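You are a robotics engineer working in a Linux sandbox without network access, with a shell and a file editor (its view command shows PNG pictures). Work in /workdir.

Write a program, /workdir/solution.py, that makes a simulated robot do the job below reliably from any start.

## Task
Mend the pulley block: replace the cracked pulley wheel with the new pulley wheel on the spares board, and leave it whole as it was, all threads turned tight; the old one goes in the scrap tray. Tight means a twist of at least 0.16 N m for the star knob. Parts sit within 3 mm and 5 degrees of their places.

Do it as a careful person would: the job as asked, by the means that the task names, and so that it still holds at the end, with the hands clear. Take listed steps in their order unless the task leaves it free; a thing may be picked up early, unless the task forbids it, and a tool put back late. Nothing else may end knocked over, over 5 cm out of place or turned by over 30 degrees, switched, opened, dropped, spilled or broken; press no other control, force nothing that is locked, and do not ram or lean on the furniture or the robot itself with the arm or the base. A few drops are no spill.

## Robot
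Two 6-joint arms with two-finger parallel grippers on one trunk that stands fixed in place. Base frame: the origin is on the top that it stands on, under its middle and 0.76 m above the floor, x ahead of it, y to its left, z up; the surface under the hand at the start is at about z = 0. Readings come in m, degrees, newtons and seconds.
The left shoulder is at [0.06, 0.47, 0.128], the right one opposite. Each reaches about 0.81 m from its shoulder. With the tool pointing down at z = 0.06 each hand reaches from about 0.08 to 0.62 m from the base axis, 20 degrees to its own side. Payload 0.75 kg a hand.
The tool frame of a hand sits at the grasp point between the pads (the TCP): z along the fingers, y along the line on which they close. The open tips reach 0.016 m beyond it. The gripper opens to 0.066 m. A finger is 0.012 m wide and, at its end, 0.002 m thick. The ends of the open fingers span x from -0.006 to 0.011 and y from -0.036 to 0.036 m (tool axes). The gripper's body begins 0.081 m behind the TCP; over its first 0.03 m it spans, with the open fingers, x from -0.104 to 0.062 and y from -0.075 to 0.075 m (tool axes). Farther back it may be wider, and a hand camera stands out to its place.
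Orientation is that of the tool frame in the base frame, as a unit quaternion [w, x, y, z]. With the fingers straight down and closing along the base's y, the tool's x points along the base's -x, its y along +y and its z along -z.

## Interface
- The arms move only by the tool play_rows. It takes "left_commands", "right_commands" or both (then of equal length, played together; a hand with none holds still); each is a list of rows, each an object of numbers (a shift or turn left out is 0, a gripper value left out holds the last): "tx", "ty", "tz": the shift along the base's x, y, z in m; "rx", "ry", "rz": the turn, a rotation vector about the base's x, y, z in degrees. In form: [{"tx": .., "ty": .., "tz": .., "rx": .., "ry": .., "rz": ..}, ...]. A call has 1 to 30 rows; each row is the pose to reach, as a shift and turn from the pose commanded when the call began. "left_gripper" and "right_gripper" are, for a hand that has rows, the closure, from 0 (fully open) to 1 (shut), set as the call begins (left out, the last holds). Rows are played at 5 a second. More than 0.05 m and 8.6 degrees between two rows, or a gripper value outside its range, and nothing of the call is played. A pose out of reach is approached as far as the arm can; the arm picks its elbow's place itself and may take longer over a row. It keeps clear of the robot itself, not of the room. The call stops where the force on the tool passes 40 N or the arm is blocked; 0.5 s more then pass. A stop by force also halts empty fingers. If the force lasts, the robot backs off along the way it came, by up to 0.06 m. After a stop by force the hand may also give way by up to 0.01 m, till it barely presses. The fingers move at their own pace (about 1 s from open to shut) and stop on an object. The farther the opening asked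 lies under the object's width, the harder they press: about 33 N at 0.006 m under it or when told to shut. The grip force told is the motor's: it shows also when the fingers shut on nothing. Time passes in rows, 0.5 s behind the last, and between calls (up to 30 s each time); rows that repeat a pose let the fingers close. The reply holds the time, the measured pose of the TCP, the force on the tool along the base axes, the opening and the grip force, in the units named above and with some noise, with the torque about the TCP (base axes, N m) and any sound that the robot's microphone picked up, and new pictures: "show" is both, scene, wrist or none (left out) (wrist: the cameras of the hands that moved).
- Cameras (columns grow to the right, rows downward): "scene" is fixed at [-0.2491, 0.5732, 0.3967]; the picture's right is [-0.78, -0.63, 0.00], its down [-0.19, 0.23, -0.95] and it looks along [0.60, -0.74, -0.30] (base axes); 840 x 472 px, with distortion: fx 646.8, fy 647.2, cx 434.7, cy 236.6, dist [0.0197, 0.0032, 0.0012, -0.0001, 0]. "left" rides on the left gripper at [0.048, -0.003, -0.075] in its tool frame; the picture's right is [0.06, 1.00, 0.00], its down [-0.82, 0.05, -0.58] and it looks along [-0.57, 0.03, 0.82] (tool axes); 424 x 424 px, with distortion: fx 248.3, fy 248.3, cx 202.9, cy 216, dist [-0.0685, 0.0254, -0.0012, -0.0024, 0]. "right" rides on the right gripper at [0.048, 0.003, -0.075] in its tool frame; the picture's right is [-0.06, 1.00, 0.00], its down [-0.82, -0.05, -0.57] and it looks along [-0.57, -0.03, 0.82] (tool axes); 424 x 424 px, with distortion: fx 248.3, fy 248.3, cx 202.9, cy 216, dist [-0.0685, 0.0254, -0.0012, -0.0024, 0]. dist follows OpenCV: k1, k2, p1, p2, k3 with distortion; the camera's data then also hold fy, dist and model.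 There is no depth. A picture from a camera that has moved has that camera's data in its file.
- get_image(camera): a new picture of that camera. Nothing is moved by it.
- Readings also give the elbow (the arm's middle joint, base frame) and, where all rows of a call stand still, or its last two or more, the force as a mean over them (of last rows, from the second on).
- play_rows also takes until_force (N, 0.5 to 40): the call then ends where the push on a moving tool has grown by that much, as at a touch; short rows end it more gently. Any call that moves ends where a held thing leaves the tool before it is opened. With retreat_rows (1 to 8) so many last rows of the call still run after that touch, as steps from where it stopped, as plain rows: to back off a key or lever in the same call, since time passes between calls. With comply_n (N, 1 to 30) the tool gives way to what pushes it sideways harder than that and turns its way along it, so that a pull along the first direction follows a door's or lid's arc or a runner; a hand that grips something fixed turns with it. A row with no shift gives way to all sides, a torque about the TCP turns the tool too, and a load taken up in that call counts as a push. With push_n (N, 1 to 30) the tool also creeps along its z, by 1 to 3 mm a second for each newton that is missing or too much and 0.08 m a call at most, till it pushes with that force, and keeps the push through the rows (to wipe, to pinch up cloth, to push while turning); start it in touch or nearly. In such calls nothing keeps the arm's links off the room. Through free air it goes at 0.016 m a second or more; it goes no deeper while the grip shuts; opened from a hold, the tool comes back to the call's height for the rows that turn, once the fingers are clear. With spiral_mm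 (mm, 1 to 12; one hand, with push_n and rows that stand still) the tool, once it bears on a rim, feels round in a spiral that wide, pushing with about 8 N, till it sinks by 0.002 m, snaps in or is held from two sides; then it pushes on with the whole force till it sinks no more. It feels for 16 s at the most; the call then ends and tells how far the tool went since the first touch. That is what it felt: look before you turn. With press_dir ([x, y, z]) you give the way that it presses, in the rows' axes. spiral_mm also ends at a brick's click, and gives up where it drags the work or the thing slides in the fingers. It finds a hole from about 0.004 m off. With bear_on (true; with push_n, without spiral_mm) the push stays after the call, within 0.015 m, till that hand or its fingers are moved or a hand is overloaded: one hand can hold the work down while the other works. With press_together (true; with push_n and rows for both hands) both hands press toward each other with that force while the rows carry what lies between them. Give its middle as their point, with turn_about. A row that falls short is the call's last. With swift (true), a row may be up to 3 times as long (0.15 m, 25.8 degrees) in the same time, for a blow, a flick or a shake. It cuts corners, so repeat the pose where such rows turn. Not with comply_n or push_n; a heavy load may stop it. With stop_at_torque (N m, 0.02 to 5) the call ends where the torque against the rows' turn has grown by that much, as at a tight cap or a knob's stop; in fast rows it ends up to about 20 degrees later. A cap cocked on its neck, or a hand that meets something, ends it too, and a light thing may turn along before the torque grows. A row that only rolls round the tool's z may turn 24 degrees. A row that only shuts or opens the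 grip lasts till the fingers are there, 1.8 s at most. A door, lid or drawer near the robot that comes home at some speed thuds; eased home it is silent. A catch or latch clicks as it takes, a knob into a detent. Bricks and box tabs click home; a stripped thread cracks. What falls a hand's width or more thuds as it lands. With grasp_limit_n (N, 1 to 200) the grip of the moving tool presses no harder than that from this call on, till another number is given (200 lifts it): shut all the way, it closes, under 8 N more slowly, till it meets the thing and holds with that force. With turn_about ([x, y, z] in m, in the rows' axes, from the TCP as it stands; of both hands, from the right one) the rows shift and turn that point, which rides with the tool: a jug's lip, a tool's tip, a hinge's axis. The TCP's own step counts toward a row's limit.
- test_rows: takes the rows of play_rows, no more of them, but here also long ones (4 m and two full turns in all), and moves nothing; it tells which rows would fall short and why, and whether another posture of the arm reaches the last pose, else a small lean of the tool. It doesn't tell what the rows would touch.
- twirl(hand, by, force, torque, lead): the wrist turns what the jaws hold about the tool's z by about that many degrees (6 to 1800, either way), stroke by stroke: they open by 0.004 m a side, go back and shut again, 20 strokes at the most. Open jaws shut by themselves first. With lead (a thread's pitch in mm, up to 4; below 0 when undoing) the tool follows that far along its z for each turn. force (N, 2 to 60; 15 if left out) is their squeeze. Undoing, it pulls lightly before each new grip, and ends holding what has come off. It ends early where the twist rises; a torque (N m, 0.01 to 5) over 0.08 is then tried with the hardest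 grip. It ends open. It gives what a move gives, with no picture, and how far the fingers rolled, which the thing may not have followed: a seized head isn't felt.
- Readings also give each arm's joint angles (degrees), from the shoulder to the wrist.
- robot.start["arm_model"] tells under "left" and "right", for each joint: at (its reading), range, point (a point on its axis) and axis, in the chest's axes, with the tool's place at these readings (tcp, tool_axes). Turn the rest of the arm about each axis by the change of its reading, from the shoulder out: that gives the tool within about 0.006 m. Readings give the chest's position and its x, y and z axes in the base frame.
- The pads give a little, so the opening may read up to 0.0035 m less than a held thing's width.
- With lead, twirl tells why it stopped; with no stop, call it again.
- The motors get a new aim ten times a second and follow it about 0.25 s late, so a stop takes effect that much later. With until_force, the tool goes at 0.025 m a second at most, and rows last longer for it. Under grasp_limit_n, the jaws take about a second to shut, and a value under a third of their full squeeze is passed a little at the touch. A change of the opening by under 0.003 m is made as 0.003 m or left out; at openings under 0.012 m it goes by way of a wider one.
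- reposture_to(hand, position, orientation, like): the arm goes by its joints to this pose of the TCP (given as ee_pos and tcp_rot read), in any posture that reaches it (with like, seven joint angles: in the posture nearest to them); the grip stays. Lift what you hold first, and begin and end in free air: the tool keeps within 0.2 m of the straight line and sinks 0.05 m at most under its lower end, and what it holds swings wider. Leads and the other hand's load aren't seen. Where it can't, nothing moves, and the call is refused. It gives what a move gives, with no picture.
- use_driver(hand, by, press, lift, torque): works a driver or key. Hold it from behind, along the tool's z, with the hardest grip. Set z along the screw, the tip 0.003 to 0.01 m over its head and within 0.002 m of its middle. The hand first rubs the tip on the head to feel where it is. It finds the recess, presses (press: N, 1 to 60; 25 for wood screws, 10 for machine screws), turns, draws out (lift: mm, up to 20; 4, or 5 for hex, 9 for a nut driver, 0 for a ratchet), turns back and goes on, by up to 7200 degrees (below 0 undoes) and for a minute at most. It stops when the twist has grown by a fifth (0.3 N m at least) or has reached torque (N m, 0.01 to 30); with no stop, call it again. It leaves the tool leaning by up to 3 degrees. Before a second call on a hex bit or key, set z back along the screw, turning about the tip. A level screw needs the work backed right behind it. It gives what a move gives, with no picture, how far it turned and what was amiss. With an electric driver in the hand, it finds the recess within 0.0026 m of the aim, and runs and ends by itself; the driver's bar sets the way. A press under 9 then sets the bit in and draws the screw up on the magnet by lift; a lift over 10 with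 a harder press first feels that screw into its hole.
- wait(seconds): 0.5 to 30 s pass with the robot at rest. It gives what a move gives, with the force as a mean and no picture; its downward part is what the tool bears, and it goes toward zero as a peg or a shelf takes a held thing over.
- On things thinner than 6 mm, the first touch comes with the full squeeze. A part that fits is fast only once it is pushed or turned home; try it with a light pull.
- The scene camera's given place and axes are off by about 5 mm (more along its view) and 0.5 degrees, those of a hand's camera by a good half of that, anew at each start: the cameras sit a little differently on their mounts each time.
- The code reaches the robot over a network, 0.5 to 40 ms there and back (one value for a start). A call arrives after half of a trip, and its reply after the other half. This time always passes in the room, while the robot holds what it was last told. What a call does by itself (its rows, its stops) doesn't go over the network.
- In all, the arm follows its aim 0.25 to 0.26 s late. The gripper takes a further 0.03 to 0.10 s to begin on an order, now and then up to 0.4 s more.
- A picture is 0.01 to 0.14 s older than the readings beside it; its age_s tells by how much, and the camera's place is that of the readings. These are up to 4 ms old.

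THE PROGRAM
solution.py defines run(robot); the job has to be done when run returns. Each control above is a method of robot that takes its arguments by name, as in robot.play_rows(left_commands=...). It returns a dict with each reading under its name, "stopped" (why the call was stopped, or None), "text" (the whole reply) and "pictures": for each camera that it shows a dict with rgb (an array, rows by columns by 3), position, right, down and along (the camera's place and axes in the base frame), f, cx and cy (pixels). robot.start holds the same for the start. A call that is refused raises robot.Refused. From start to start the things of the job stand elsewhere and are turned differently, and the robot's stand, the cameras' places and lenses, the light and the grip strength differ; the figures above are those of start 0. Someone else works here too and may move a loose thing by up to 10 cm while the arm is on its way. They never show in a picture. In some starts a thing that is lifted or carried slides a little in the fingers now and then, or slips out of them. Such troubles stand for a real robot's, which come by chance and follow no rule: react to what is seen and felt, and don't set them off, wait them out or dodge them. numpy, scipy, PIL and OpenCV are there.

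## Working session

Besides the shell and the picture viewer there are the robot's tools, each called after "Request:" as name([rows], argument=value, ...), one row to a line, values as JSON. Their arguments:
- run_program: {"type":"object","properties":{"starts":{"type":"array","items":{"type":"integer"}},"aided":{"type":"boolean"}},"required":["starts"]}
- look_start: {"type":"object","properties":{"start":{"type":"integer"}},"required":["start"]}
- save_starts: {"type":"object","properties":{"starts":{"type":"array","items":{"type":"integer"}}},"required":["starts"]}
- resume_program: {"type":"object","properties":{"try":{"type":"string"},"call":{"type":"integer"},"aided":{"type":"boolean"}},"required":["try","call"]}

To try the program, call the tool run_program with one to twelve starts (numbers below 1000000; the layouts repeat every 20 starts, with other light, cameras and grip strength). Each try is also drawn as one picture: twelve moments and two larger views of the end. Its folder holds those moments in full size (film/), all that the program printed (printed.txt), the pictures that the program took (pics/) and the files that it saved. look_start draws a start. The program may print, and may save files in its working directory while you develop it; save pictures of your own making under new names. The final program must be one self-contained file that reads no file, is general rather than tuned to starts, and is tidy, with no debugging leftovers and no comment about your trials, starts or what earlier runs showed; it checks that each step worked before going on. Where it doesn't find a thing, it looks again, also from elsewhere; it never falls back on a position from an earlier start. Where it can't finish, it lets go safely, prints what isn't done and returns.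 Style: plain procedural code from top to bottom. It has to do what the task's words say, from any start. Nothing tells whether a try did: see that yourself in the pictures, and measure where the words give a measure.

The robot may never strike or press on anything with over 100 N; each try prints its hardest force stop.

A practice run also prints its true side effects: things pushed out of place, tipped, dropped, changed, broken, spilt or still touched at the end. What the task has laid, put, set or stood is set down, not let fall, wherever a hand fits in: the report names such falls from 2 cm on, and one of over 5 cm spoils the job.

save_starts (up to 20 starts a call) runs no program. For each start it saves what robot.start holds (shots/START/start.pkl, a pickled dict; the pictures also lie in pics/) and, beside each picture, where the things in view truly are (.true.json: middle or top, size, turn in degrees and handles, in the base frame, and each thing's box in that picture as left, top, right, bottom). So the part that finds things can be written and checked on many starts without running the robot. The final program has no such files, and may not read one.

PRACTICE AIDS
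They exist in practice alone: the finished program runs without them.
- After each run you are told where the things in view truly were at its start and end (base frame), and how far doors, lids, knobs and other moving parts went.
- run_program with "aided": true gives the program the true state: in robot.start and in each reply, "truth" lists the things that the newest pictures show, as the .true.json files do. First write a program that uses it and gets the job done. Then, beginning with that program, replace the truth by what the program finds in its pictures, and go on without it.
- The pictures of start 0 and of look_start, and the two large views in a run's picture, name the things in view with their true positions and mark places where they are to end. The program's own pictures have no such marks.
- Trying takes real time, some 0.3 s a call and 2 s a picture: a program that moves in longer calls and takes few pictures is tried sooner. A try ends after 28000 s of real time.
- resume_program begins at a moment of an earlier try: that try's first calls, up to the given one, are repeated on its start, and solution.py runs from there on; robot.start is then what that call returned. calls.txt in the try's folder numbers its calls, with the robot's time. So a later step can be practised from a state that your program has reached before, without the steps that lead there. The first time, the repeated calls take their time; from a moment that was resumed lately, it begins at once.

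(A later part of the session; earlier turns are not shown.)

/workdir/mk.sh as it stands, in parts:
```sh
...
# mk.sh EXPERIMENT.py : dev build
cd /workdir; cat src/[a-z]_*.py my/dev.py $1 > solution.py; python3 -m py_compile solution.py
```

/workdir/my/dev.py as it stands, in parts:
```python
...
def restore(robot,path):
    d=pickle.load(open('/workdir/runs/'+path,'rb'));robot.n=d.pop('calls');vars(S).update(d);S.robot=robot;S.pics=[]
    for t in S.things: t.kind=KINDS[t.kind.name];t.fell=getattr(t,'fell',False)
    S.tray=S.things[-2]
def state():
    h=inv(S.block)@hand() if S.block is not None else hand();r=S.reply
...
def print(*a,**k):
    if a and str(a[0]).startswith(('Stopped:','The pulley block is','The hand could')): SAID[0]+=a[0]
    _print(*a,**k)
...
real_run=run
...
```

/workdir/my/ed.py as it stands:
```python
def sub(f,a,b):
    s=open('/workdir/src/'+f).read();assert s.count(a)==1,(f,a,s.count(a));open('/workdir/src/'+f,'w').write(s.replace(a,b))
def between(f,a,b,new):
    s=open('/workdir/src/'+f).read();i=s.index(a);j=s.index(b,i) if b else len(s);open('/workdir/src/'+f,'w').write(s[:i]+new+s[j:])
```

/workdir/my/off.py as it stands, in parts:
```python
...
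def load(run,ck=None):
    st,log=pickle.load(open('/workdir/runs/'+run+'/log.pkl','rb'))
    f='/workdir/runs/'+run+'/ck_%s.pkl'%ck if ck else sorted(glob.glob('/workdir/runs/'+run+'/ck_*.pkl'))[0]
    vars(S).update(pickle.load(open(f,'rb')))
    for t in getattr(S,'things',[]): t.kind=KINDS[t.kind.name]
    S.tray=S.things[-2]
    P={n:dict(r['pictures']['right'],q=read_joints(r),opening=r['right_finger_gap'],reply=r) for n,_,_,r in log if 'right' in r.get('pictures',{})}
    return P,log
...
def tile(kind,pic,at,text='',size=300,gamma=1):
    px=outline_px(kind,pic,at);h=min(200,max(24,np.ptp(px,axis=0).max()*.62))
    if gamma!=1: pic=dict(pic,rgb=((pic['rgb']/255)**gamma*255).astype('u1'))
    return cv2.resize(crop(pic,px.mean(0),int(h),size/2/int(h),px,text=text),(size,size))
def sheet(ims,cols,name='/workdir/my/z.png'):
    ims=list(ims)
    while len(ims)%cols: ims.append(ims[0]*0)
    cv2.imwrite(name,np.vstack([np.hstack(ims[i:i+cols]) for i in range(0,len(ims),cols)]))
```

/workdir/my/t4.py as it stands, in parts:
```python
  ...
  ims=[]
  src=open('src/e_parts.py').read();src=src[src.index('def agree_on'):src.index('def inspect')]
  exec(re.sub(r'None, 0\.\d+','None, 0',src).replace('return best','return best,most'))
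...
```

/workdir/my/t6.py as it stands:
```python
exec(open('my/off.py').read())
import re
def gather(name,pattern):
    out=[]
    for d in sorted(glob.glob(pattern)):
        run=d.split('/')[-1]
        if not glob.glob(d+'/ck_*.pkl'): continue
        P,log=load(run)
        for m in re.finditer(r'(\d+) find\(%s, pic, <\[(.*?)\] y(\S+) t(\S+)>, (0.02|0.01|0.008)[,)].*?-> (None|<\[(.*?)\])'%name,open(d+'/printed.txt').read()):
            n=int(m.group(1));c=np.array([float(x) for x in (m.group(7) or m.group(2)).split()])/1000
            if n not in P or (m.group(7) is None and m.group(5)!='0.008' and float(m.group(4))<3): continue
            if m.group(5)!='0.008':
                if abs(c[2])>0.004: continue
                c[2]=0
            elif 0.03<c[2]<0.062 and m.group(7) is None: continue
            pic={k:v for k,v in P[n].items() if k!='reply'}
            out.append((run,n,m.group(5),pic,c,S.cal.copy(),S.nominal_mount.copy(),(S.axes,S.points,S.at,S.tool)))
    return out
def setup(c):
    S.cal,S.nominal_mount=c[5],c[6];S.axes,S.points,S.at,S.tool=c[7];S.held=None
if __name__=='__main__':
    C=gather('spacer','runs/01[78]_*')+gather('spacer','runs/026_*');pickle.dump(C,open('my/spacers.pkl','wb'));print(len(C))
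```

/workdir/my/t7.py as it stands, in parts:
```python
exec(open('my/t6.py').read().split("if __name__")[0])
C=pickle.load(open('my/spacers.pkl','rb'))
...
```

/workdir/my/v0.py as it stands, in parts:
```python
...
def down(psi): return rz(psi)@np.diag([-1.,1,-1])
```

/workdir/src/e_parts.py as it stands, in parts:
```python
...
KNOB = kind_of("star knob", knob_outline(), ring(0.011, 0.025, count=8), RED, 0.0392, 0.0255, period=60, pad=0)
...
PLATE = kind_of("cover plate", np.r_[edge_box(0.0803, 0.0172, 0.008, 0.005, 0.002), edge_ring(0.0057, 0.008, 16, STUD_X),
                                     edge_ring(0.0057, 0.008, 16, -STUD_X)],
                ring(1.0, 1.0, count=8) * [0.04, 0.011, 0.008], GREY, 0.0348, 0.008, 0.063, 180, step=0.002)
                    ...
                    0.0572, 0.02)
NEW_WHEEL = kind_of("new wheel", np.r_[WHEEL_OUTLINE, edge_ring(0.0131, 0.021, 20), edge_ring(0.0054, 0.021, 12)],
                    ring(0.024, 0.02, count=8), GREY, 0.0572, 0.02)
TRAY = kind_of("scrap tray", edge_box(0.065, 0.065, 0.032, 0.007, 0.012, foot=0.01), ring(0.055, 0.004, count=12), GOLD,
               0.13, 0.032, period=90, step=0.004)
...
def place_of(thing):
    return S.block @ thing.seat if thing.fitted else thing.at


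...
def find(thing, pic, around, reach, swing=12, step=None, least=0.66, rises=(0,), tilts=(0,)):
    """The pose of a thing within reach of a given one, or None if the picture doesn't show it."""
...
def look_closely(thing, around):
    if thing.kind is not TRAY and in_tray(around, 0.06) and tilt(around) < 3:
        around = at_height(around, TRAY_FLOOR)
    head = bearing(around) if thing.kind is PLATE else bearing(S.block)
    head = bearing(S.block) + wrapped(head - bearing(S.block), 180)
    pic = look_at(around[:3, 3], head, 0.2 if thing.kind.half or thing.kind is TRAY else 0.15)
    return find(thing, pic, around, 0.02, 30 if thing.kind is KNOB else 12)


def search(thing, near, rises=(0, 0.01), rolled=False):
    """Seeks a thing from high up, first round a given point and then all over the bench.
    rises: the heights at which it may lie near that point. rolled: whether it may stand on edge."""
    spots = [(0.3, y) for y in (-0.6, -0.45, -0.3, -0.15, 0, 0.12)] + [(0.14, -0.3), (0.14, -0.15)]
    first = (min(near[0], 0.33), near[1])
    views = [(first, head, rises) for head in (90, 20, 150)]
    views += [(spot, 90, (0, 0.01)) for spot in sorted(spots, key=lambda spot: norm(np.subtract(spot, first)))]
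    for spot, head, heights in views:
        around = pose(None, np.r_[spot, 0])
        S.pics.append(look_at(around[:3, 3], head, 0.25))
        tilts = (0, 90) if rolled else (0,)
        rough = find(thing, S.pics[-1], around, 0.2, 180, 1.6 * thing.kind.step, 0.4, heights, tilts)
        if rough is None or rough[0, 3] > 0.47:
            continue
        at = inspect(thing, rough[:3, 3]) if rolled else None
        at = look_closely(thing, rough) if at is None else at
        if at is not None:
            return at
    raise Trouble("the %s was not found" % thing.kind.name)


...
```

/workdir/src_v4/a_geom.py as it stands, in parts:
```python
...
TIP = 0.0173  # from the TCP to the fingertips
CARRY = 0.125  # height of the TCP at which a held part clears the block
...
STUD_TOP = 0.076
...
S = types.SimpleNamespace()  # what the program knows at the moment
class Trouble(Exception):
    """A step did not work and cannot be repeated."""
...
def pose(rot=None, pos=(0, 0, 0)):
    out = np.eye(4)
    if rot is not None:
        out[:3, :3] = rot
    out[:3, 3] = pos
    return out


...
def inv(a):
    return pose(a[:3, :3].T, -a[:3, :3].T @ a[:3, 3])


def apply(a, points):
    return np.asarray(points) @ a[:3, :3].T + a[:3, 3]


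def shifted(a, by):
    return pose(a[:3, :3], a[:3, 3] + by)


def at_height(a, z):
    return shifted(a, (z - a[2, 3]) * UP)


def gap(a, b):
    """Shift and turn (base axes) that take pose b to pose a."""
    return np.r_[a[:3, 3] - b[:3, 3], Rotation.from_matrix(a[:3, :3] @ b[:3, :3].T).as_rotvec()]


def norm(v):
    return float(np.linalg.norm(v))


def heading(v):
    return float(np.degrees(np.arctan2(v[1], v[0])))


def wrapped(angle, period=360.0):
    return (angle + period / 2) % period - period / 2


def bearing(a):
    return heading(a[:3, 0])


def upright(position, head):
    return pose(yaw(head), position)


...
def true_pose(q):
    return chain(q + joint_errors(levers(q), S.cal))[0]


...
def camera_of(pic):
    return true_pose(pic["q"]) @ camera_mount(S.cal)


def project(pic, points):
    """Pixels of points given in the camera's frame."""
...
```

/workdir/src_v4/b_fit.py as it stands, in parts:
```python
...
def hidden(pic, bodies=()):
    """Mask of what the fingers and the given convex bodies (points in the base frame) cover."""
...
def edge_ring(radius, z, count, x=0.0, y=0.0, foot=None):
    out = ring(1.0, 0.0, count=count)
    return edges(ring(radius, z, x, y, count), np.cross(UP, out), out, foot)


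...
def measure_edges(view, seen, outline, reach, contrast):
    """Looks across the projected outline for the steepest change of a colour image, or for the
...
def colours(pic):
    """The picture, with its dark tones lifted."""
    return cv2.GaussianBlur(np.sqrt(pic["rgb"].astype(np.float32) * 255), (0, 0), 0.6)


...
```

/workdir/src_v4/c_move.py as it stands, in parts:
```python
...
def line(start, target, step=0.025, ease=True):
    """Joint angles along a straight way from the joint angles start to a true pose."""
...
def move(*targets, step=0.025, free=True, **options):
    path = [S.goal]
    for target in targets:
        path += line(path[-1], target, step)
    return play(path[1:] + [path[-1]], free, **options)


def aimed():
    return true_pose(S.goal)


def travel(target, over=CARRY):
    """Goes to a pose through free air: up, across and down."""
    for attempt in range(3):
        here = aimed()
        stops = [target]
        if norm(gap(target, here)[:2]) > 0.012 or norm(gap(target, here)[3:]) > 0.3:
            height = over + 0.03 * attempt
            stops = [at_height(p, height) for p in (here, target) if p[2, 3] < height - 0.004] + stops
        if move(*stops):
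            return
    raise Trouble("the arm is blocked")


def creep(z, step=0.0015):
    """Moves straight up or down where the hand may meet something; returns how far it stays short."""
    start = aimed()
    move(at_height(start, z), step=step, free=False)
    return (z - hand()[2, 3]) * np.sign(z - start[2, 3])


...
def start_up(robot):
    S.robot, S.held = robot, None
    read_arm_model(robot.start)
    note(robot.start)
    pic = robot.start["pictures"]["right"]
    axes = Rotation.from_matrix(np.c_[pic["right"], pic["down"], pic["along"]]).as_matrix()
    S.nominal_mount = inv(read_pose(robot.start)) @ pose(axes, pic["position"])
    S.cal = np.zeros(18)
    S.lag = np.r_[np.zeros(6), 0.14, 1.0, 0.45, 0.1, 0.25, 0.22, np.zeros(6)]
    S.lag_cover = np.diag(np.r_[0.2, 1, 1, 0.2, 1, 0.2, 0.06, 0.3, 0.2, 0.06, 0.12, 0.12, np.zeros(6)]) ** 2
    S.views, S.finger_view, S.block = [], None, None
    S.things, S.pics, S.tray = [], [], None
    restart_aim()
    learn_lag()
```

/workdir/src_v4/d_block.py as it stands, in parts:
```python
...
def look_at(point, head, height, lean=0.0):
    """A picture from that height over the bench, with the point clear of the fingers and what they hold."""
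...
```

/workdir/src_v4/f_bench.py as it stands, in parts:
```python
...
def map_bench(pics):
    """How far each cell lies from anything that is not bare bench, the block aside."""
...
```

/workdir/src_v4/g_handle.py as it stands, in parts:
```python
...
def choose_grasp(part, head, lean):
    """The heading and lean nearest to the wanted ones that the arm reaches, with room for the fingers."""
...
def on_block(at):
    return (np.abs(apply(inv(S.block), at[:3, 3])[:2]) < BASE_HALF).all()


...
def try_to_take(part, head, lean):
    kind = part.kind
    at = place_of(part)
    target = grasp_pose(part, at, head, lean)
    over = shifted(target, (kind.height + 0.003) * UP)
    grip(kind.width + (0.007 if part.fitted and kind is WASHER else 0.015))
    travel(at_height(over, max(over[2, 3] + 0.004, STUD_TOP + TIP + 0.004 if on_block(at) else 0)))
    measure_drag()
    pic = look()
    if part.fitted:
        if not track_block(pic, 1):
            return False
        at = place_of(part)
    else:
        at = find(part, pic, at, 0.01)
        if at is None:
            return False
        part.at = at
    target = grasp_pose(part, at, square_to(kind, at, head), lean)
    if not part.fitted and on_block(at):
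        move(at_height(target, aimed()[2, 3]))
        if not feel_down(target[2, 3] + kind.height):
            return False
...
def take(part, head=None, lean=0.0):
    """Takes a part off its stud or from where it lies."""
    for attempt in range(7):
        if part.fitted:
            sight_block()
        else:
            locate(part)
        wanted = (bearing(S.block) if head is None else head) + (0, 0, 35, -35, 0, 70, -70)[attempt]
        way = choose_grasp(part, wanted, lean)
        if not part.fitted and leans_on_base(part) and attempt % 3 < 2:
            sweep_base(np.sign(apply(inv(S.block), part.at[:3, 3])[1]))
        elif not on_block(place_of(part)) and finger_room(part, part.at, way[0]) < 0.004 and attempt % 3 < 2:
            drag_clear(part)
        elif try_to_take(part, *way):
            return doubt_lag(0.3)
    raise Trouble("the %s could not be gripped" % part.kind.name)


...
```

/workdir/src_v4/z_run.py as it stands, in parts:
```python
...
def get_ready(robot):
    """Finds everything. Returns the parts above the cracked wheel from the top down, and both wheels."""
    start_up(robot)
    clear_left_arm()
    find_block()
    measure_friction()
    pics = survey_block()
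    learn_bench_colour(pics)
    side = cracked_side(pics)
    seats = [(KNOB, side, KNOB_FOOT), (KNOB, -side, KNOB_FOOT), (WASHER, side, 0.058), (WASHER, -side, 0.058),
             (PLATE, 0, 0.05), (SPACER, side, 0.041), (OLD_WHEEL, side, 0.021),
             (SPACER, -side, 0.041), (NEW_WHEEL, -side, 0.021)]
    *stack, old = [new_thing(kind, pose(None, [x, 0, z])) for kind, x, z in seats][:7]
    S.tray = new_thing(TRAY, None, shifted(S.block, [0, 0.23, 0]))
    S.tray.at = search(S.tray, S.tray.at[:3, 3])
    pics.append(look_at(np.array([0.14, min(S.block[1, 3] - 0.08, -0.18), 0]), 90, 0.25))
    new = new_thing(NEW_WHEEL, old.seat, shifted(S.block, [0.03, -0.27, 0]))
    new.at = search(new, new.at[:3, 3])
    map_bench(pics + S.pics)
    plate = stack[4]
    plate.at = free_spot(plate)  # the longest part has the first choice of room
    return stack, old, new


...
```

```bash
cd /workdir && python3 - <<'E'
exec(open('my/ed.py').read())
between('c_move.py','def travel(','def creep','''def beyond_verge(at):
    """How far a pose lies outside the work place, where tall things may stand. Its verge runs by the new wheel."""
    return max(0.0, apply(inv(S.verge), at[:3, 3])[0] - 0.005)


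def drawn_in(at):
    """A pose beyond the verge, moved toward the block to where the hand can rise freely."""
    return shifted(at, -min(beyond_verge(at), 0.04) * S.verge[:3, 0])


def travel(target):
    """Goes to a pose through free air: up, across and down."""
    for height in CARRY + np.array([0, 0.03, 0.06]):
        here, stops = aimed(), []
        if norm(gap(target, here)[:2]) > 0.012 or norm(gap(target, here)[3:]) > 0.3:
            if here[2, 3] < height - 0.004:
                stops += [drawn_in(here), at_height(drawn_in(here), height)]
            if target[2, 3] < height - 0.004:
                stops += [at_height(drawn_in(target), height), drawn_in(target)]
        if move(*stops, target):
            return
    raise Trouble("the arm is blocked")


''')
sub('c_move.py','''    for target in targets:
        path += line(path[-1], target, step)
''','''    for target in targets:
        if target is targets[-1] or norm(gap(target, true_pose(path[-1]))) > 0.001:
            path += line(path[-1], target, step)
''')
sub('c_move.py','''    S.things, S.pics, S.tray = [], [], None
''','''    S.things, S.pics, S.tray = [], [], None
    S.verge = upright([0, -1, 0], -90)
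''')
between('e_parts.py','    head = bearing(around) if thing.kind is PLATE','def search','''    head = bearing(around) if thing.kind is PLATE else bearing(S.block)
    head = bearing(S.block) + wrapped(head - bearing(S.block), 180)
    if beyond_verge(around):
        pic = look_at(around[:3, 3], bearing(S.verge), 0.21, 8)
    else:
        pic = look_at(around[:3, 3], head, 0.2 if thing.kind.half or thing.kind is TRAY else 0.15)
    return find(thing, pic, around, 0.02, 30 if thing.kind is KNOB else 12)


''')
sub('g_handle.py','''    travel(at_height(over, max(over[2, 3] + 0.004, STUD_TOP + TIP + 0.004 if on_block(at) else 0)))
''','''    travel(drawn_in(at_height(over, max(over[2, 3] + 0.004, STUD_TOP + TIP + 0.004 if on_block(at) else 0))))
''')
sub('g_handle.py','''        wanted = (bearing(S.block) if head is None else head) + (0, 0, 35, -35, 0, 70, -70)[attempt]
        way = choose_grasp(part, wanted, lean)
''','''        swing, beyond = (0, 0, 35, -35, 0, 70, -70)[attempt], beyond_verge(place_of(part))
        if beyond:
            way = choose_grasp(part, bearing(S.verge) + 180 + swing / 4, max(-10 - 800 * beyond, -32))
        else:
            way = choose_grasp(part, (bearing(S.block) if head is None else head) + swing, lean)
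''')
sub('g_handle.py','''    """Takes a part off its stud or from where it lies."""''','''    """Takes a part off its stud or from where it lies. Beyond the verge, the hand leans back toward the block."""''')
sub('z_run.py','''    map_bench(pics + S.pics)
''','''    S.verge = upright(new.at[:3, 3], heading(new.at[:3, 3] - S.block[:3, 3]))
    map_bench(pics + S.pics)
''')
for f,a in (('my/dev.py',"    S.tray=S.things[-2]\n"),('my/off.py',"    S.tray=S.things[-2]\n")):
    s=open(f).read()
    s=s.replace(a,a+"    if not hasattr(S,'verge'): n=S.things[-1].at if S.things[-1].at is not None and S.things[-1].at[1,3]<S.block[1,3]-.15 else shifted(S.block,[0,-.3,0]);S.verge=upright(n[:3,3],heading(n[:3,3]-S.block[:3,3]))\n");open(f,'w').write(s)
E
grep -n "over=" src/*.py; grep -n "travel(.*,.*)$" src/*.py | grep -v "at_height\|pose(\|over_\|grasp_pose" ; my/r.sh 026_start107 319 7:9
```

```text
(no output)
```

Request:
resume_program(try="026_start107", call=319, aided=true)

```text
start 107: the program ran to its end; ended at 893 s after 96 calls; force stops 0; side effects: none; picture: runs/027_start107/film.png
truly, at the start (base frame, m): pulley bracket middle [0.253, -0.234, 0.038], turned -109.0 degrees; pulley wheel middle [0.27, -0.187, 0.031], turned -109.0 degrees; nylon washer middle [0.27, -0.187, 0.062], turned -109.0 degrees; pulley wheel middle [0.289, -0.507, 0.017], turned 156.0 degrees; nylon washer middle [0.237, -0.282, 0.062], turned -109.0 degrees; cover plate middle [0.253, -0.234, 0.054], turned -109.0 degrees; star knob middle [0.27, -0.187, 0.079], turned -109.0 degrees; star knob middle [0.237, -0.282, 0.079], turned -109.0 degrees; cracked pulley wheel middle [0.237, -0.282, 0.031], turned -109.0 degrees; shorts middle [0.539, 0.509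, 0.01], its own corners (two of the hem, then the upper outer ends) [[0.277, 0.606, 0.002], [0.327, 0.375, 0.002], [0.792, 0.438, 0.014], [0.737, 0.636, 0.002]], the middle of its top edge [0.772, 0.519, 0.006], 49% lying open; sports vest middle [0.52, 0.607, 0.037], its own corners (two of the hem, then the upper outer ends) [[0.314, 0.647, 0.002], [0.743, 0.584, 0.009], [0.614, 0.615, 0.041], [0.388, 0.648, 0.04]], the middle of its top edge [0.496, 0.621, 0.072], 30% lying open; table box left latch middle [0.337, -0.577, 0.119], turned to 148.0 degrees (shut 0.0, open 150.0); tee shirt middle [0.536, 0.31, 0.022], its own corners (two of the hem, then the upper outer ends) [[0.791, 0.196, 0.003], [0.791, 0.358, 0.009], [0.446, 0.405, 0.035], [0.435, 0.203, 0.046]], the middle of its top edge [0.315, 0.314, 0.008], 34% lying open; spares board middle [0.296, -0.436, 0.011], turned -91.0 degrees; storage box middle [0.34, -0.75, 0.08], turned -89.0 degrees; pulley block leaflet middle [0.577, -0.185, 0.133], turned -106.0 degrees
truly, at the end (base frame, m): pulley bracket middle [0.244, -0.242, 0.038], turned -109.0 degrees; brass spacer middle [0.261, -0.194, 0.046], turned -109.0 degrees; pulley wheel middle [0.26, -0.194, 0.031], turned -109.0 degrees; nylon washer middle [0.112, -0.185, 0.004], turned -109.0 degrees; brass spacer middle [0.228, -0.289, 0.046], turned -109.0 degrees; pulley wheel middle [0.228, -0.288, 0.031], turned 131.0 degrees; nylon washer middle [0.137, -0.133, 0.004], turned -109.0 degrees; cover plate middle [0.147, -0.23, 0.004], turned -109.0 degrees; star knob middle [0.323, -0.298, 0.013], turned -20.0 degrees; star knob middle [0.192, -0.114, 0.013], turned -19.0 degrees; cracked pulley wheel middle [0.32, -0.012, 0.014], turned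 -120.0 degrees; shorts middle [0.539, 0.509, 0.01], its own corners (two of the hem, then the upper outer ends) [[0.277, 0.606, 0.002], [0.327, 0.375, 0.002], [0.792, 0.438, 0.014], [0.737, 0.636, 0.002]], the middle of its top edge [0.772, 0.519, 0.006], 49% lying open; sports vest middle [0.52, 0.607, 0.037], its own corners (two of the hem, then the upper outer ends) [[0.314, 0.647, 0.002], [0.743, 0.584, 0.009], [0.614, 0.615, 0.041], [0.388, 0.648, 0.04]], the middle of its top edge [0.496, 0.621, 0.072], 30% lying open; tee shirt middle [0.536, 0.31, 0.022], its own corners (two of the hem, then the upper outer ends) [[0.791, 0.196, 0.003], [0.791, 0.358, 0.009], [0.446, 0.405, 0.035], [0.435, 0.203, 0.046]], the middle of its top edge [0.315, 0.314, 0.008], 34% lying open; spares board middle [0.296, -0.436, 0.011], turned -91.0 degrees; pulley block leaflet middle [0.577, -0.185, 0.133], turned -106.0 degrees
truly, parts that move: table box left latch turns from 0 (shut) to 150 (open) degrees: 148 at the start, 148 to 150 on the way, 150 at the end; table box right latch turns from 0 (shut) to 150 (open) degrees: 148 at the start, 148 to 148 on the way, 148 at the end; table box carry handle turns from 0 (shut) to 92 (open) degrees: -0 at the start, -0 to -0 on the way, -0 at the end
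                                                                                                                                                                                                                                                                                                                                                                                                                                                                                                                                                                                                                                                                                                                                                                                                                                                                                                                                                                                                                                                                                                                                                                                                                                                                                                                                                                                                                                                                                                                                                                                                                                                                                                                                                                                                                                                                                                                                                                                                                                                                                                                                                                                                                                                                                                                                                                                                                                                                                       
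done The pulley block is mended, and the cracked wheel lies in the scrap tray.
calls 415 real 101 sim 893.4
```

```bash
cd /workdir && grep -v '^ *$' runs/027_start107/printed.txt | sed 's/^ *//' | awk '$1>=326 && $1<=372' | grep -E 'find|creep|grip|choose|hold|STOP' | cut -c1-160 | head -26; cat > my/box.py <<'E'
import pickle,sys
for run in sys.argv[1:]:
  st,log=pickle.load(open('runs/%s/log.pkl'%run,'rb'));L={}
  for n,_,_,r in log:
    t=r.get('truth',[]);t=t['things'] if isinstance(t,dict) else t
    for x in t:
        if any(w in x['name'] for w in ('left latch','storage','leaflet','board')):
            c=x['centre']
            if x['name'] in L and max(abs(a-b) for a,b in zip(c,L[x['name']]))>0.0025: print(run,n,x['name'],L[x['name']],'->',c);L[x['name']]=c
            L.setdefault(x['name'],c)
E
python3 my/box.py 027_start107 $(cd runs; ls -d 026* | grep -v 107)
```

```text
326 creep(0.06462, 0.002) -> 0.0005647 hand [-231.2 -126.4   64.1] h28 z[-8.7 -5. ] q7 -92 gap 64.0 F[1.9, -1.2, -8.6] M[-0.02, -0.35, 0.02]
327 find(new wheel, pic, <[ 291.3 -504.8    6.2] y-0 t13.5>, 0.01) -> None 
329 find(new wheel, pic, <[ 291.3 -504.8    6.2] y-0 t13.5>, 0.02, 12) -> None 
331 find(new wheel, pic, <[ 291.3 -504.8    0. ] y0 t0.0>, 0.2, 180, 0.0024, 0.4, [..], [..]) -> None 27 0.37
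333 find(new wheel, pic, <[ 291.3 -504.8    0. ] y0 t0.0>, 0.2, 180, 0.0024, 0.4, [..], [..]) -> <[ 368.7 -565.5   -0.1] y0 t0.0> 63 0.58 true-est [-2.7  1.5  0
335 find(new wheel, pic, <[ 368.7 -565.5   -0.1] y0 t0.0>, 0.02, 12) -> <[ 368.4 -565.    -0.2] y0 t0.0> 78 0.72 true-est [-2.4  1.   0.2] yaw 160.0 tilt 0
335 choose_grasp(new wheel, 99.76, -32) -> [..] 100 -32
336 grip(0.0722) -> None hand [-207.3 -187.8  208.8] h-151 z[-7.  -3.5] q7 80 gap 64.0 F[-8.7, -0.6, -5.5] M[0.06, -0.27, 0.02]
339 creep(0.05673, 0.002) -> 0.002366 hand [-223.9 -197.    54.4] h29 z[-26.8 -14.4] q7 -63 gap 64.0 F[-0.7, -0.4, -8.3] M[0.15, -0.24, 0.17]
340 find(new wheel, pic, <[ 368.4 -565.    -0.2] y0 t0.0>, 0.01) -> <[ 368.7 -565.4   -0.2] y0 t0.0> 85 0.79 true-est [-2.6  1.4  0.2] yaw 160.0 tilt 0
345 creep(0.01773, 0.002) -> 0.0009053 hand [-258.9 -217.4   18.6] h29 z[-26.7 -14.7] q7 -62 gap 64.0 F[2.5, 0.1, 5.3] M[-0.17, 0.22, -0.19]
346 grip(0) -> None hand [-258.8 -217.2   18.3] h29 z[-26.7 -14.7] q7 -62 gap 55.2 F[-4.8, -0.5, 5.2] M[0.08, -0.17, 0.12]
347 creep(0.03433) -> 0.001484 hand [-258.8 -216.    32.9] h29 z[-26.8 -14.7] q7 -65 gap 55.2 F[-0.7, -0.1, -9.7] M[0.12, -0.22, 0.22]
348 find(new wheel, pic, <[ 368.7 -564.9   14.7] y100 t0.2>, 0.008, 6) -> <[ 368.9 -564.8   15.4] y100 t0.1> 68 0.68 true-est [-1.9  0.8 -0.4] yaw 160.0 tilt 0
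348 check_hold(new wheel) -> pic <[-2.3 -0.2 19.6] y180 t147.8>
351 find(new wheel, pic, <[ 353.3 -229.9   39.9] y72 t7.0>, 0.008, 6) -> None 68 0.68
351 check_hold(new wheel) -> pic <[-2.3 -0.2 19.6] y180 t147.8>
353 creep(0.02239, 0.002) -> 0.003054 hand [ 53.2 -99.1  25.4] h-0 z[-23.9  -0.1] q7 -23 gap 55.2 F[3.3, 4.6, 9.6] M[-0.38, 0.33, -0.09]
354 grip(0.0642) -> None hand [ 53.4 -99.1  25.5] h-0 z[-23.8  -0.3] q7 -23 gap 64.0 F[-2.3, -2.5, -0.4] M[0.12, -0.01, -0.02]
355 creep(0.04955, 0.004) -> 0.004613 hand [ 52.1 -98.4  44.9] h-0 z[-24.7   0.1] q7 -23 gap 64.0 F[-0.6, -0.2, -6.9] M[0.24, -0.23, 0.03]
357 find(new wheel, pic, <[ 355.6 -229.2    0. ] y71 t0.0>, 0.02, 12) -> <[ 355.3 -230.1   -0.1] y71 t0.0> 107 0.99 true-est [-2.3  0.1  0.1] yaw 131.0 tilt 0
359 find(new wheel, pic, <[ 355.3 -230.1   -0.1] y71 t0.0>, 0.02, 12) -> <[ 355.3 -229.8   -0.2] y71 t0.0> 106 0.98 true-est [-2.3 -0.2  0.2] yaw 131.0 tilt 0
359 choose_grasp(new wheel, 71.08, 0) -> [..] 71 0
360 grip(0.0722) -> None hand [  45.6 -100.1  149.4] h-0 z[-0.1  0.2] q7 -33 gap 64.0 F[5.5, 4.9, -1.3] M[-0.11, 0.02, -0.02]
362 creep(0.0583, 0.002) -> 0.0005222 hand [  50.1 -100.    57.8] h-0 z[-0.2  0.2] q7 -32 gap 64.0 F[0.0, -0.6, -7.4] M[0.18, -0.27, 0.03]
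363 find(new wheel, pic, <[ 355.3 -229.8   -0.2] y71 t0.0>, 0.01) -> <[ 355.2 -230.1   -0.3] y71 t0.0> 78 0.72 true-est [-2.2  0.1  0.3] yaw 131.0 tilt 0
027_start107 345 table box left latch [0.337, -0.577, 0.119] -> [0.339, -0.588, 0.119]
027_start107 345 storage box [0.34, -0.75, 0.08] -> [0.34, -0.761, 0.08]
```

```bash
cd /workdir; cat > my/t8.py <<'E'
exec(open('my/t6.py').read().split("if __name__")[0])
C=[c for c in gather('new wheel','runs/026_*')+gather('new wheel','runs/017_*')+gather('new wheel','runs/027_*')]
def gather2():
    for d in sorted(glob.glob('runs/026_*')+glob.glob('runs/017_*')):
        P,log=load(d.split('/')[-1])
        for m in re.finditer(r'(\d+) find\(new wheel, pic, <\[(.*?)\] y(\S+) t(\S+)>, (0.02|0.01|0.008)[,)].*?-> <\[(.*?)\] y\S+ t(\S+)>',open(d+'/printed.txt').read()):
            if float(m.group(7))<2: yield m.group(5),P[int(m.group(1))],np.array([float(x) for x in m.group(6).split()])/1000
rings={'rim':edge_ring(0.029,0.0201,40,foot=0.002),'rimtop':edge_ring(0.029,0.0201,40),'r11':edge_ring(0.011,0.021,20),'r8.3':edge_ring(0.0083,0.021,16),'r13':edge_ring(0.0131,0.021,20),'r5.4':edge_ring(0.0054,0.021,12)}
R={};ims=[]
for reach,pic,c in gather2():
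    view=(pic,colours(pic),hidden(pic));seen=inv(camera_of(pic))@pose(None,c)
    for k,o in rings.items():
        pts,goal,nor,vis=measure_edges(view,seen,o,2,5);miss=((goal-project(pic,apply(seen,pts)))*nor).sum(1)
        R.setdefault((reach,k),[]).append(((np.abs(miss)<0.8).sum()/max(1,vis),np.median(miss) if len(miss) else 0))
    if reach!='0.02' and len(ims)<40: ims.append(tile(NEW_WHEEL,pic,pose(None,c),reach,300,0.6))
for k in sorted(R): print(k,len(R[k]),np.median(R[k],0))
sheet([ims[i] for i in (0,1,7,12)],4)
E
python3 my/t8.py
```

```text
('0.008', 'r11') 69 [0.8  0.42]
('0.008', 'r13') 69 [ 0.2  -1.22]
('0.008', 'r5.4') 69 [0.42 0.4 ]
('0.008', 'r8.3') 69 [0.94 0.03]
('0.008', 'rim') 69 [ 0.87 -0.09]
('0.008', 'rimtop') 69 [ 0.81 -0.06]
('0.01', 'r11') 22 [1.   0.09]
('0.01', 'r13') 22 [ 0.1  -1.03]
('0.01', 'r5.4') 22 [0.75 0.31]
('0.01', 'r8.3') 22 [1.  0.1]
('0.01', 'rim') 22 [ 0.97 -0.08]
('0.01', 'rimtop') 22 [ 0.95 -0.04]
('0.02', 'r11') 41 [ 1.   -0.31]
('0.02', 'r13') 41 [ 1.   -0.46]
('0.02', 'r5.4') 41 [1.   0.06]
('0.02', 'r8.3') 41 [1.  0.1]
('0.02', 'rim') 41 [ 0.97 -0.13]
('0.02', 'rimtop') 41 [ 0.8  -0.02]
```

View /workdir/my/z.png

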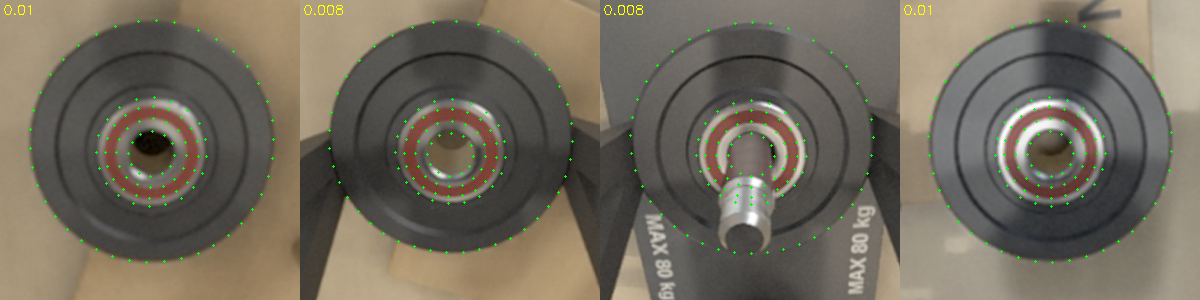

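```bash
cd /workdir && python3 - <<'E'
exec(open('my/ed.py').read())
sub('e_parts.py','edge_ring(0.0131, 0.021, 20), edge_ring(0.0054, 0.021, 12)','edge_ring(0.01265, 0.021, 20), edge_ring(0.0055, 0.021, 12)')
sub('g_handle.py','at = find(part, pic, at, 0.01)','at = find(part, pic, at, 0.01, least=0.58)')
E
cat > my/r2.sh <<'F'
#!/bin/sh
# r2.sh : dev build that resumes at checkpoints; picks the checkpoint by the robot's time
cd /workdir; cat > my/res.py <<G
CASES=$1
def experiment(robot):
    def ready(robot):
        run,ck,step=min(CASES,key=lambda c:abs(pickle.load(open('/workdir/runs/%s/ck_%d.pkl'%c[:2],'rb'))['reply']['time_s']-robot.start['time_s']))
        restore(robot,'%s/ck_%d.pkl'%(run,ck));S.stopped=False;del S.things[9:-2]
        globals().update(plan=lambda *a:whole(*a)[step:step+1])
        return S.things[:6],S.things[6],S.things[-1]
    whole=plan;args=ready(robot)
    globals().update(get_ready=lambda r:args)
    real_run(robot)
G
./mk.sh my/res.py
F
my/r2.sh "[('025_start9',445,6),('025_start4',443,7),('025_start17',514,7),('018_start38',416,10)]"
```

```text
(no output)
```

Request:
resume_program(try="025_start9", call=445, aided=true)

```text
start 9: the program ran to its end; ended at 1090 s after 44 calls; force stops 0; side effects: none; picture: runs/028_start9/film.png
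truly, at the start (base frame, m): pulley bracket middle [0.258, -0.071, 0.038], turned -37.0 degrees; brass spacer middle [0.218, -0.041, 0.046], turned -37.0 degrees; pulley wheel middle [0.218, -0.041, 0.031], turned -37.0 degrees; nylon washer middle [0.218, -0.041, 0.062], turned -37.0 degrees; brass spacer middle [0.298, -0.101, 0.046], turned -37.0 degrees; pulley wheel middle [0.334, -0.416, 0.019], turned -175.0 degrees; nylon washer middle [0.298, -0.101, 0.062], turned -37.0 degrees; cover plate middle [0.258, -0.071, 0.054], turned -37.0 degrees; star knob middle [0.218, -0.041, 0.079], turned -37.0 degrees; star knob middle [0.298, -0.101, 0.079], turned -37.0 degrees; cracked pulley wheel middle [0.298, -0.101, 0.031], turned -37.0 degrees; scrap top [0.322, 0.128, 0.004], turned -93.0 degrees; scrap tray middle [0.322, 0.128, 0.016], turned -93.0 degrees; pulley block leaflet middle [0.569, -0.009, 0.133], turned -98.0 degrees; spares board middle [0.296, -0.392, 0.011], turned -107.0 degrees; table box left latch middle [0.337, -0.527, 0.119], turned to 148.0 degrees (shut 0.0, open 150.0)
truly, at the end (base frame, m): pulley bracket middle [0.253, -0.077, 0.038], turned -37.0 degrees; brass spacer middle [0.213, -0.047, 0.046], turned -37.0 degrees; pulley wheel middle [0.213, -0.047, 0.031], turned -37.0 degrees; nylon washer middle [0.125, -0.162, 0.004], turned -36.0 degrees; brass spacer middle [0.293, -0.107, 0.017], turned -37.0 degrees; brass spacer middle [0.224, -0.242, 0.005], turned 14.0 degrees; pulley wheel middle [0.334, -0.416, 0.019], turned -175.0 degrees; nylon washer middle [0.101, -0.116, 0.004], turned -36.0 degrees; cover plate middle [0.2, -0.157, 0.004], turned -38.0 degrees; star knob middle [0.28, -0.246, 0.013], turned 112.0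 degrees; star knob middle [0.175, -0.206, 0.013], turned 114.0 degrees; cracked pulley wheel middle [0.318, 0.121, 0.014], turned 67.0 degrees; scrap top [0.322, 0.127, 0.004], turned -93.0 degrees; spares board middle [0.296, -0.392, 0.011], turned -107.0 degrees; table box left latch middle [0.337, -0.527, 0.119], turned to 148.0 degrees (shut 0.0, open 150.0); tee shirt middle [0.536, 0.36, 0.022], its own corners (two of the hem, then the upper outer ends) [[0.791, 0.246, 0.003], [0.791, 0.408, 0.009], [0.446, 0.455, 0.035], [0.435, 0.253, 0.046]], the middle of its top edge [0.315, 0.364, 0.008], 34% lying open
truly, parts that move: table box left latch turns from 0 (shut) to 150 (open) degrees: 148 at the start, 148 to 148 on the way, 148 at the end
                                                                                                                                                                                                                                                                                                                                                                                                                                                                                                                                                                                                                                                                                                                                                                                                                                                                                                                                                                                                                                                                                                                                                                                                                                                                                                                                                                                                                                                                                                                                                                                                                                                                                               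                                                                                                                                                                                                                                                                                                                                                                                                                                                                                                                                                                                                                                                                                                                                                                                        
done The pulley block is mended, and the cracked wheel lies in the scrap tray.
calls 489 real 40 sim 1090.2
```

Request:
resume_program(try="025_start4", call=443, aided=true)

```text
start 4: the program ran to its end; ended at 1107 s after 40 calls; force stops 0; side effects: none; picture: runs/029_start4/film.png
truly, at the start (base frame, m): pulley bracket middle [0.388, -0.184, 0.038], turned -103.0 degrees; pulley wheel middle [0.399, -0.135, 0.031], turned -103.0 degrees; nylon washer middle [0.399, -0.135, 0.062], turned -103.0 degrees; pulley wheel middle [0.375, -0.456, 0.019], turned 115.0 degrees; nylon washer middle [0.376, -0.233, 0.062], turned -103.0 degrees; cover plate middle [0.388, -0.184, 0.054], turned -103.0 degrees; star knob middle [0.399, -0.135, 0.079], turned -103.0 degrees; star knob middle [0.376, -0.233, 0.079], turned -103.0 degrees; cracked pulley wheel middle [0.376, -0.233, 0.031], turned -103.0 degrees; scrap top [0.275, 0.108, 0.004], turned -90.0 degrees; scrap tray middle [0.275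, 0.108, 0.016], turned -90.0 degrees; table box left latch middle [0.337, -0.527, 0.119], turned to 148.0 degrees (shut 0.0, open 150.0); spares board middle [0.351, -0.415, 0.011], turned -99.0 degrees; pulley block leaflet middle [0.59, -0.085, 0.133], turned -85.0 degrees
truly, at the end (base frame, m): 
truly, parts that move: table box left latch turns from 0 (shut) to 150 (open) degrees: 148 at the start, 148 to 148 on the way, 148 at the end; table box carry handle turns from 0 (shut) to 92 (open) degrees: -0 at the start, -0 to -0 on the way, -0 at the end
                                                                                                                                                                                                                                                                                                                                                                                                                                                                                                                                                                                                                                                                                                                                                                                                                                                                                                                                                                                                                                                                                                                                                                                                                                                                                                                                                                                                                                                                                                                                                                                                                                                                                                                                                                                                                                                                                                 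                                                                                                                                                                                                                                                                                                                                                                                                                                                                                                                                                                                      
done The pulley block is mended, and the cracked wheel lies in the scrap tray.
calls 483 real 60 sim 1107.0
```

Request:
resume_program(try="025_start17", call=514, aided=true)

```text
start 17: the program ran to its end; ended at 1391 s after 55 calls; force stops 1, the hardest at 40 N; side effects: none; picture: runs/030_start17/film.png
truly, at the start (base frame, m): pulley bracket middle [0.328, -0.144, 0.038], turned -88.0 degrees; pulley wheel middle [0.326, -0.094, 0.031], turned -88.0 degrees; nylon washer middle [0.326, -0.094, 0.062], turned -88.0 degrees; pulley wheel middle [0.275, -0.431, 0.019], turned 159.0 degrees; nylon washer middle [0.33, -0.194, 0.062], turned -88.0 degrees; cover plate middle [0.328, -0.144, 0.054], turned -88.0 degrees; star knob middle [0.326, -0.094, 0.079], turned -88.0 degrees; star knob middle [0.33, -0.194, 0.079], turned -88.0 degrees; cracked pulley wheel middle [0.33, -0.194, 0.031], turned -88.0 degrees; scrap top [0.232, 0.089, 0.004], turned -73.0 degrees; scrap tray middle [0.232, 0.089, 0.016], turned -73.0 degrees; spares board middle [0.283, -0.379, 0.011], turned -106.0 degrees; pulley block leaflet middle [0.543, -0.173, 0.133], turned -99.0 degrees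; table box left latch middle [0.287, -0.527, 0.119], turned to 148.0 degrees (shut 0.0, open 150.0); tee shirt middle [0.486, 0.36, 0.022], its own corners (two of the hem, then the upper outer ends) [[0.741, 0.246, 0.003], [0.741, 0.408, 0.009], [0.396, 0.455, 0.035], [0.385, 0.253, 0.046]], the middle of its top edge [0.265, 0.364, 0.008], 34% lying open
truly, at the end (base frame, m): pulley bracket middle [0.319, -0.147, 0.038], turned -87.0 degrees; brass spacer middle [0.317, -0.097, 0.046], turned -88.0 degrees; pulley wheel middle [0.316, -0.097, 0.031], turned -88.0 degrees; nylon washer middle [0.152, -0.054, 0.004], turned -87.0 degrees; brass spacer middle [0.322, -0.197, 0.017], turned -86.0 degrees; brass spacer middle [0.149, -0.217, 0.005], turned -176.0 degrees; pulley wheel middle [0.131, -0.345, 0.029], turned 92.0 degrees; nylon washer middle [0.171, -0.102, 0.004], turned -86.0 degrees; cover plate middle [0.222, -0.112, 0.004], turned -86.0 degrees; star knob middle [0.171, -0.161, 0.013], turned 1.0 degrees; star knob middle [0.132, -0.275, 0.013], turned 84.0 degrees; cracked pulley wheel middle [0.226, 0.073, 0.014], turned 7.0 degrees; scrap top [0.232, 0.089, 0.004], turned -73.0 degrees; table box left latch middle [0.287, -0.527, 0.119], turned to 148.0 degrees (shut 0.0, open 150.0); spares board middle [0.283, -0.379, 0.011], turned -106.0 degrees; tee shirt middle [0.486, 0.36, 0.022], its own corners (two of the hem, then the upper outer ends) [[0.741, 0.246, 0.003], [0.741, 0.408, 0.009], [0.396, 0.455, 0.035], [0.385, 0.253, 0.046]], the middle of its top edge [0.265, 0.364, 0.008], 34% lying open
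truly, parts that move: table box left latch turns from 0 (shut) to 150 (open) degrees: 148 at the start, 148 to 148 on the way, 148 at the end
                                                                                                                                                                                                                                                                                                                                                                                                                                                                                                                                                                                                                                                                                                                                                                                                                                                                                                                                                                                                                                                                                                                                                                                                                                                                                                                                                                                                                                                                                                                                                                                                                                                                                                                                                                                                                                                                                                                                                                                                                                                                                                                                                                                                                                                                                                                                                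                                                                                                   
done Stopped: the arm is blocked. Not done: put on the new wheel.The hand could not go clear: the arm is blocked.
calls 569 real 123 sim 1390.9
```

Request:
resume_program(try="018_start38", call=416, aided=true)

```text
start 38: the program ran to its end; ended at 1114 s after 77 calls; force stops 0; side effects: none; picture: runs/031_start38/film.png
truly, at the start (base frame, m): pulley bracket middle [0.259, -0.304, 0.038], turned -118.0 degrees; brass spacer middle [0.283, -0.26, 0.046], turned -118.0 degrees; pulley wheel middle [0.283, -0.26, 0.031], turned -118.0 degrees; nylon washer middle [0.283, -0.26, 0.062], turned -118.0 degrees; brass spacer middle [0.236, -0.349, 0.046], turned -118.0 degrees; pulley wheel middle [0.311, -0.596, 0.019], turned -154.0 degrees; nylon washer middle [0.236, -0.349, 0.062], turned -118.0 degrees; cover plate middle [0.259, -0.304, 0.054], turned -118.0 degrees; star knob middle [0.283, -0.26, 0.079], turned -118.0 degrees; star knob middle [0.236, -0.349, 0.079], turned -118.0 degrees; cracked pulley wheel middle [0.236, -0.349, 0.031], turned -118.0 degrees; sports vest middle [0.47, 0.507, 0.037], its own corners (two of the hem, then the upper outer ends) [[0.264, 0.547, 0.002], [0.693, 0.484, 0.009], [0.563, 0.515, 0.041], [0.338, 0.548, 0.04]], the middle of its top edge [0.446, 0.521, 0.072], 30% lying open; shorts middle [0.489, 0.409, 0.01], its own corners (two of the hem, then the upper outer ends) [[0.227, 0.506, 0.002], [0.277, 0.275, 0.002], [0.742, 0.338, 0.014], [0.687, 0.536, 0.002]], the middle of its top edge [0.722, 0.419, 0.006], 49% lying open; pulley block leaflet middle [0.525, -0.298, 0.133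], turned -99.0 degrees; spares board middle [0.253, -0.547, 0.011], turned -87.0 degrees; table box left latch middle [0.287, -0.677, 0.119], turned to 148.0 degrees (shut 0.0, open 150.0)
truly, at the end (base frame, m): pulley bracket middle [0.253, -0.307, 0.038], turned -118.0 degrees; brass spacer middle [0.277, -0.263, 0.046], turned -118.0 degrees; pulley wheel middle [0.277, -0.263, 0.031], turned -118.0 degrees; nylon washer middle [0.277, -0.263, 0.062], turned 93.0 degrees; brass spacer middle [0.229, -0.351, 0.046], turned -118.0 degrees; pulley wheel middle [0.229, -0.351, 0.031], turned 167.0 degrees; nylon washer middle [0.159, -0.177, 0.004], turned -118.0 degrees; cover plate middle [0.252, -0.307, 0.054], turned -118.0 degrees; star knob middle [0.338, -0.351, 0.013], turned -28.0 degrees; star knob middle [0.123, -0.225, 0.013], turned -27.0 degrees; cracked pulley wheel middle [0.262, -0.044, 0.014], turned -115.0 degrees; scrap top [0.269, -0.03, 0.004], turned -93.0 degrees; sports vest middle [0.47, 0.507, 0.037], its own corners (two of the hem, then the upper outer ends) [[0.264, 0.547, 0.002], [0.693, 0.484, 0.009], [0.563, 0.515, 0.041], [0.338, 0.548, 0.04]], the middle of its top edge [0.446, 0.521, 0.072], 30% lying open; pulley block leaflet middle [0.525, -0.298, 0.133], turned -99.0 degrees; shorts middle [0.489, 0.409, 0.01], its own corners (two of the hem, then the upper outer ends) [[0.227, 0.506, 0.002], [0.277, 0.275, 0.002], [0.742, 0.338, 0.014], [0.687, 0.536, 0.002]], the middle of its top edge [0.722, 0.419, 0.006], 49% lying open; scrap tray middle [0.269, -0.03, 0.016], turned -93.0 degrees
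truly, parts that move: table box left latch turns from 0 (shut) to 150 (open) degrees: 148 at the start, 148 to 148 on the way, 148 at the end
                                                                                                                                                                                                                                                                                                                                                                                                                                                                                                                                                                                                                                                                                                                                                                                                                                                                                                                                                                                                                                                                                                                                                                                                                                                                                                                                                                                                                                                                                                                                                                                                                                                                                                                                                                                                                                                                                                                                                                                                                                                                                                                                                                                                                                                                                                                                                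                                                                                                                                      
done The pulley block is mended, and the cracked wheel lies in the scrap tray.
calls 493 real 155 sim 1113.8
```

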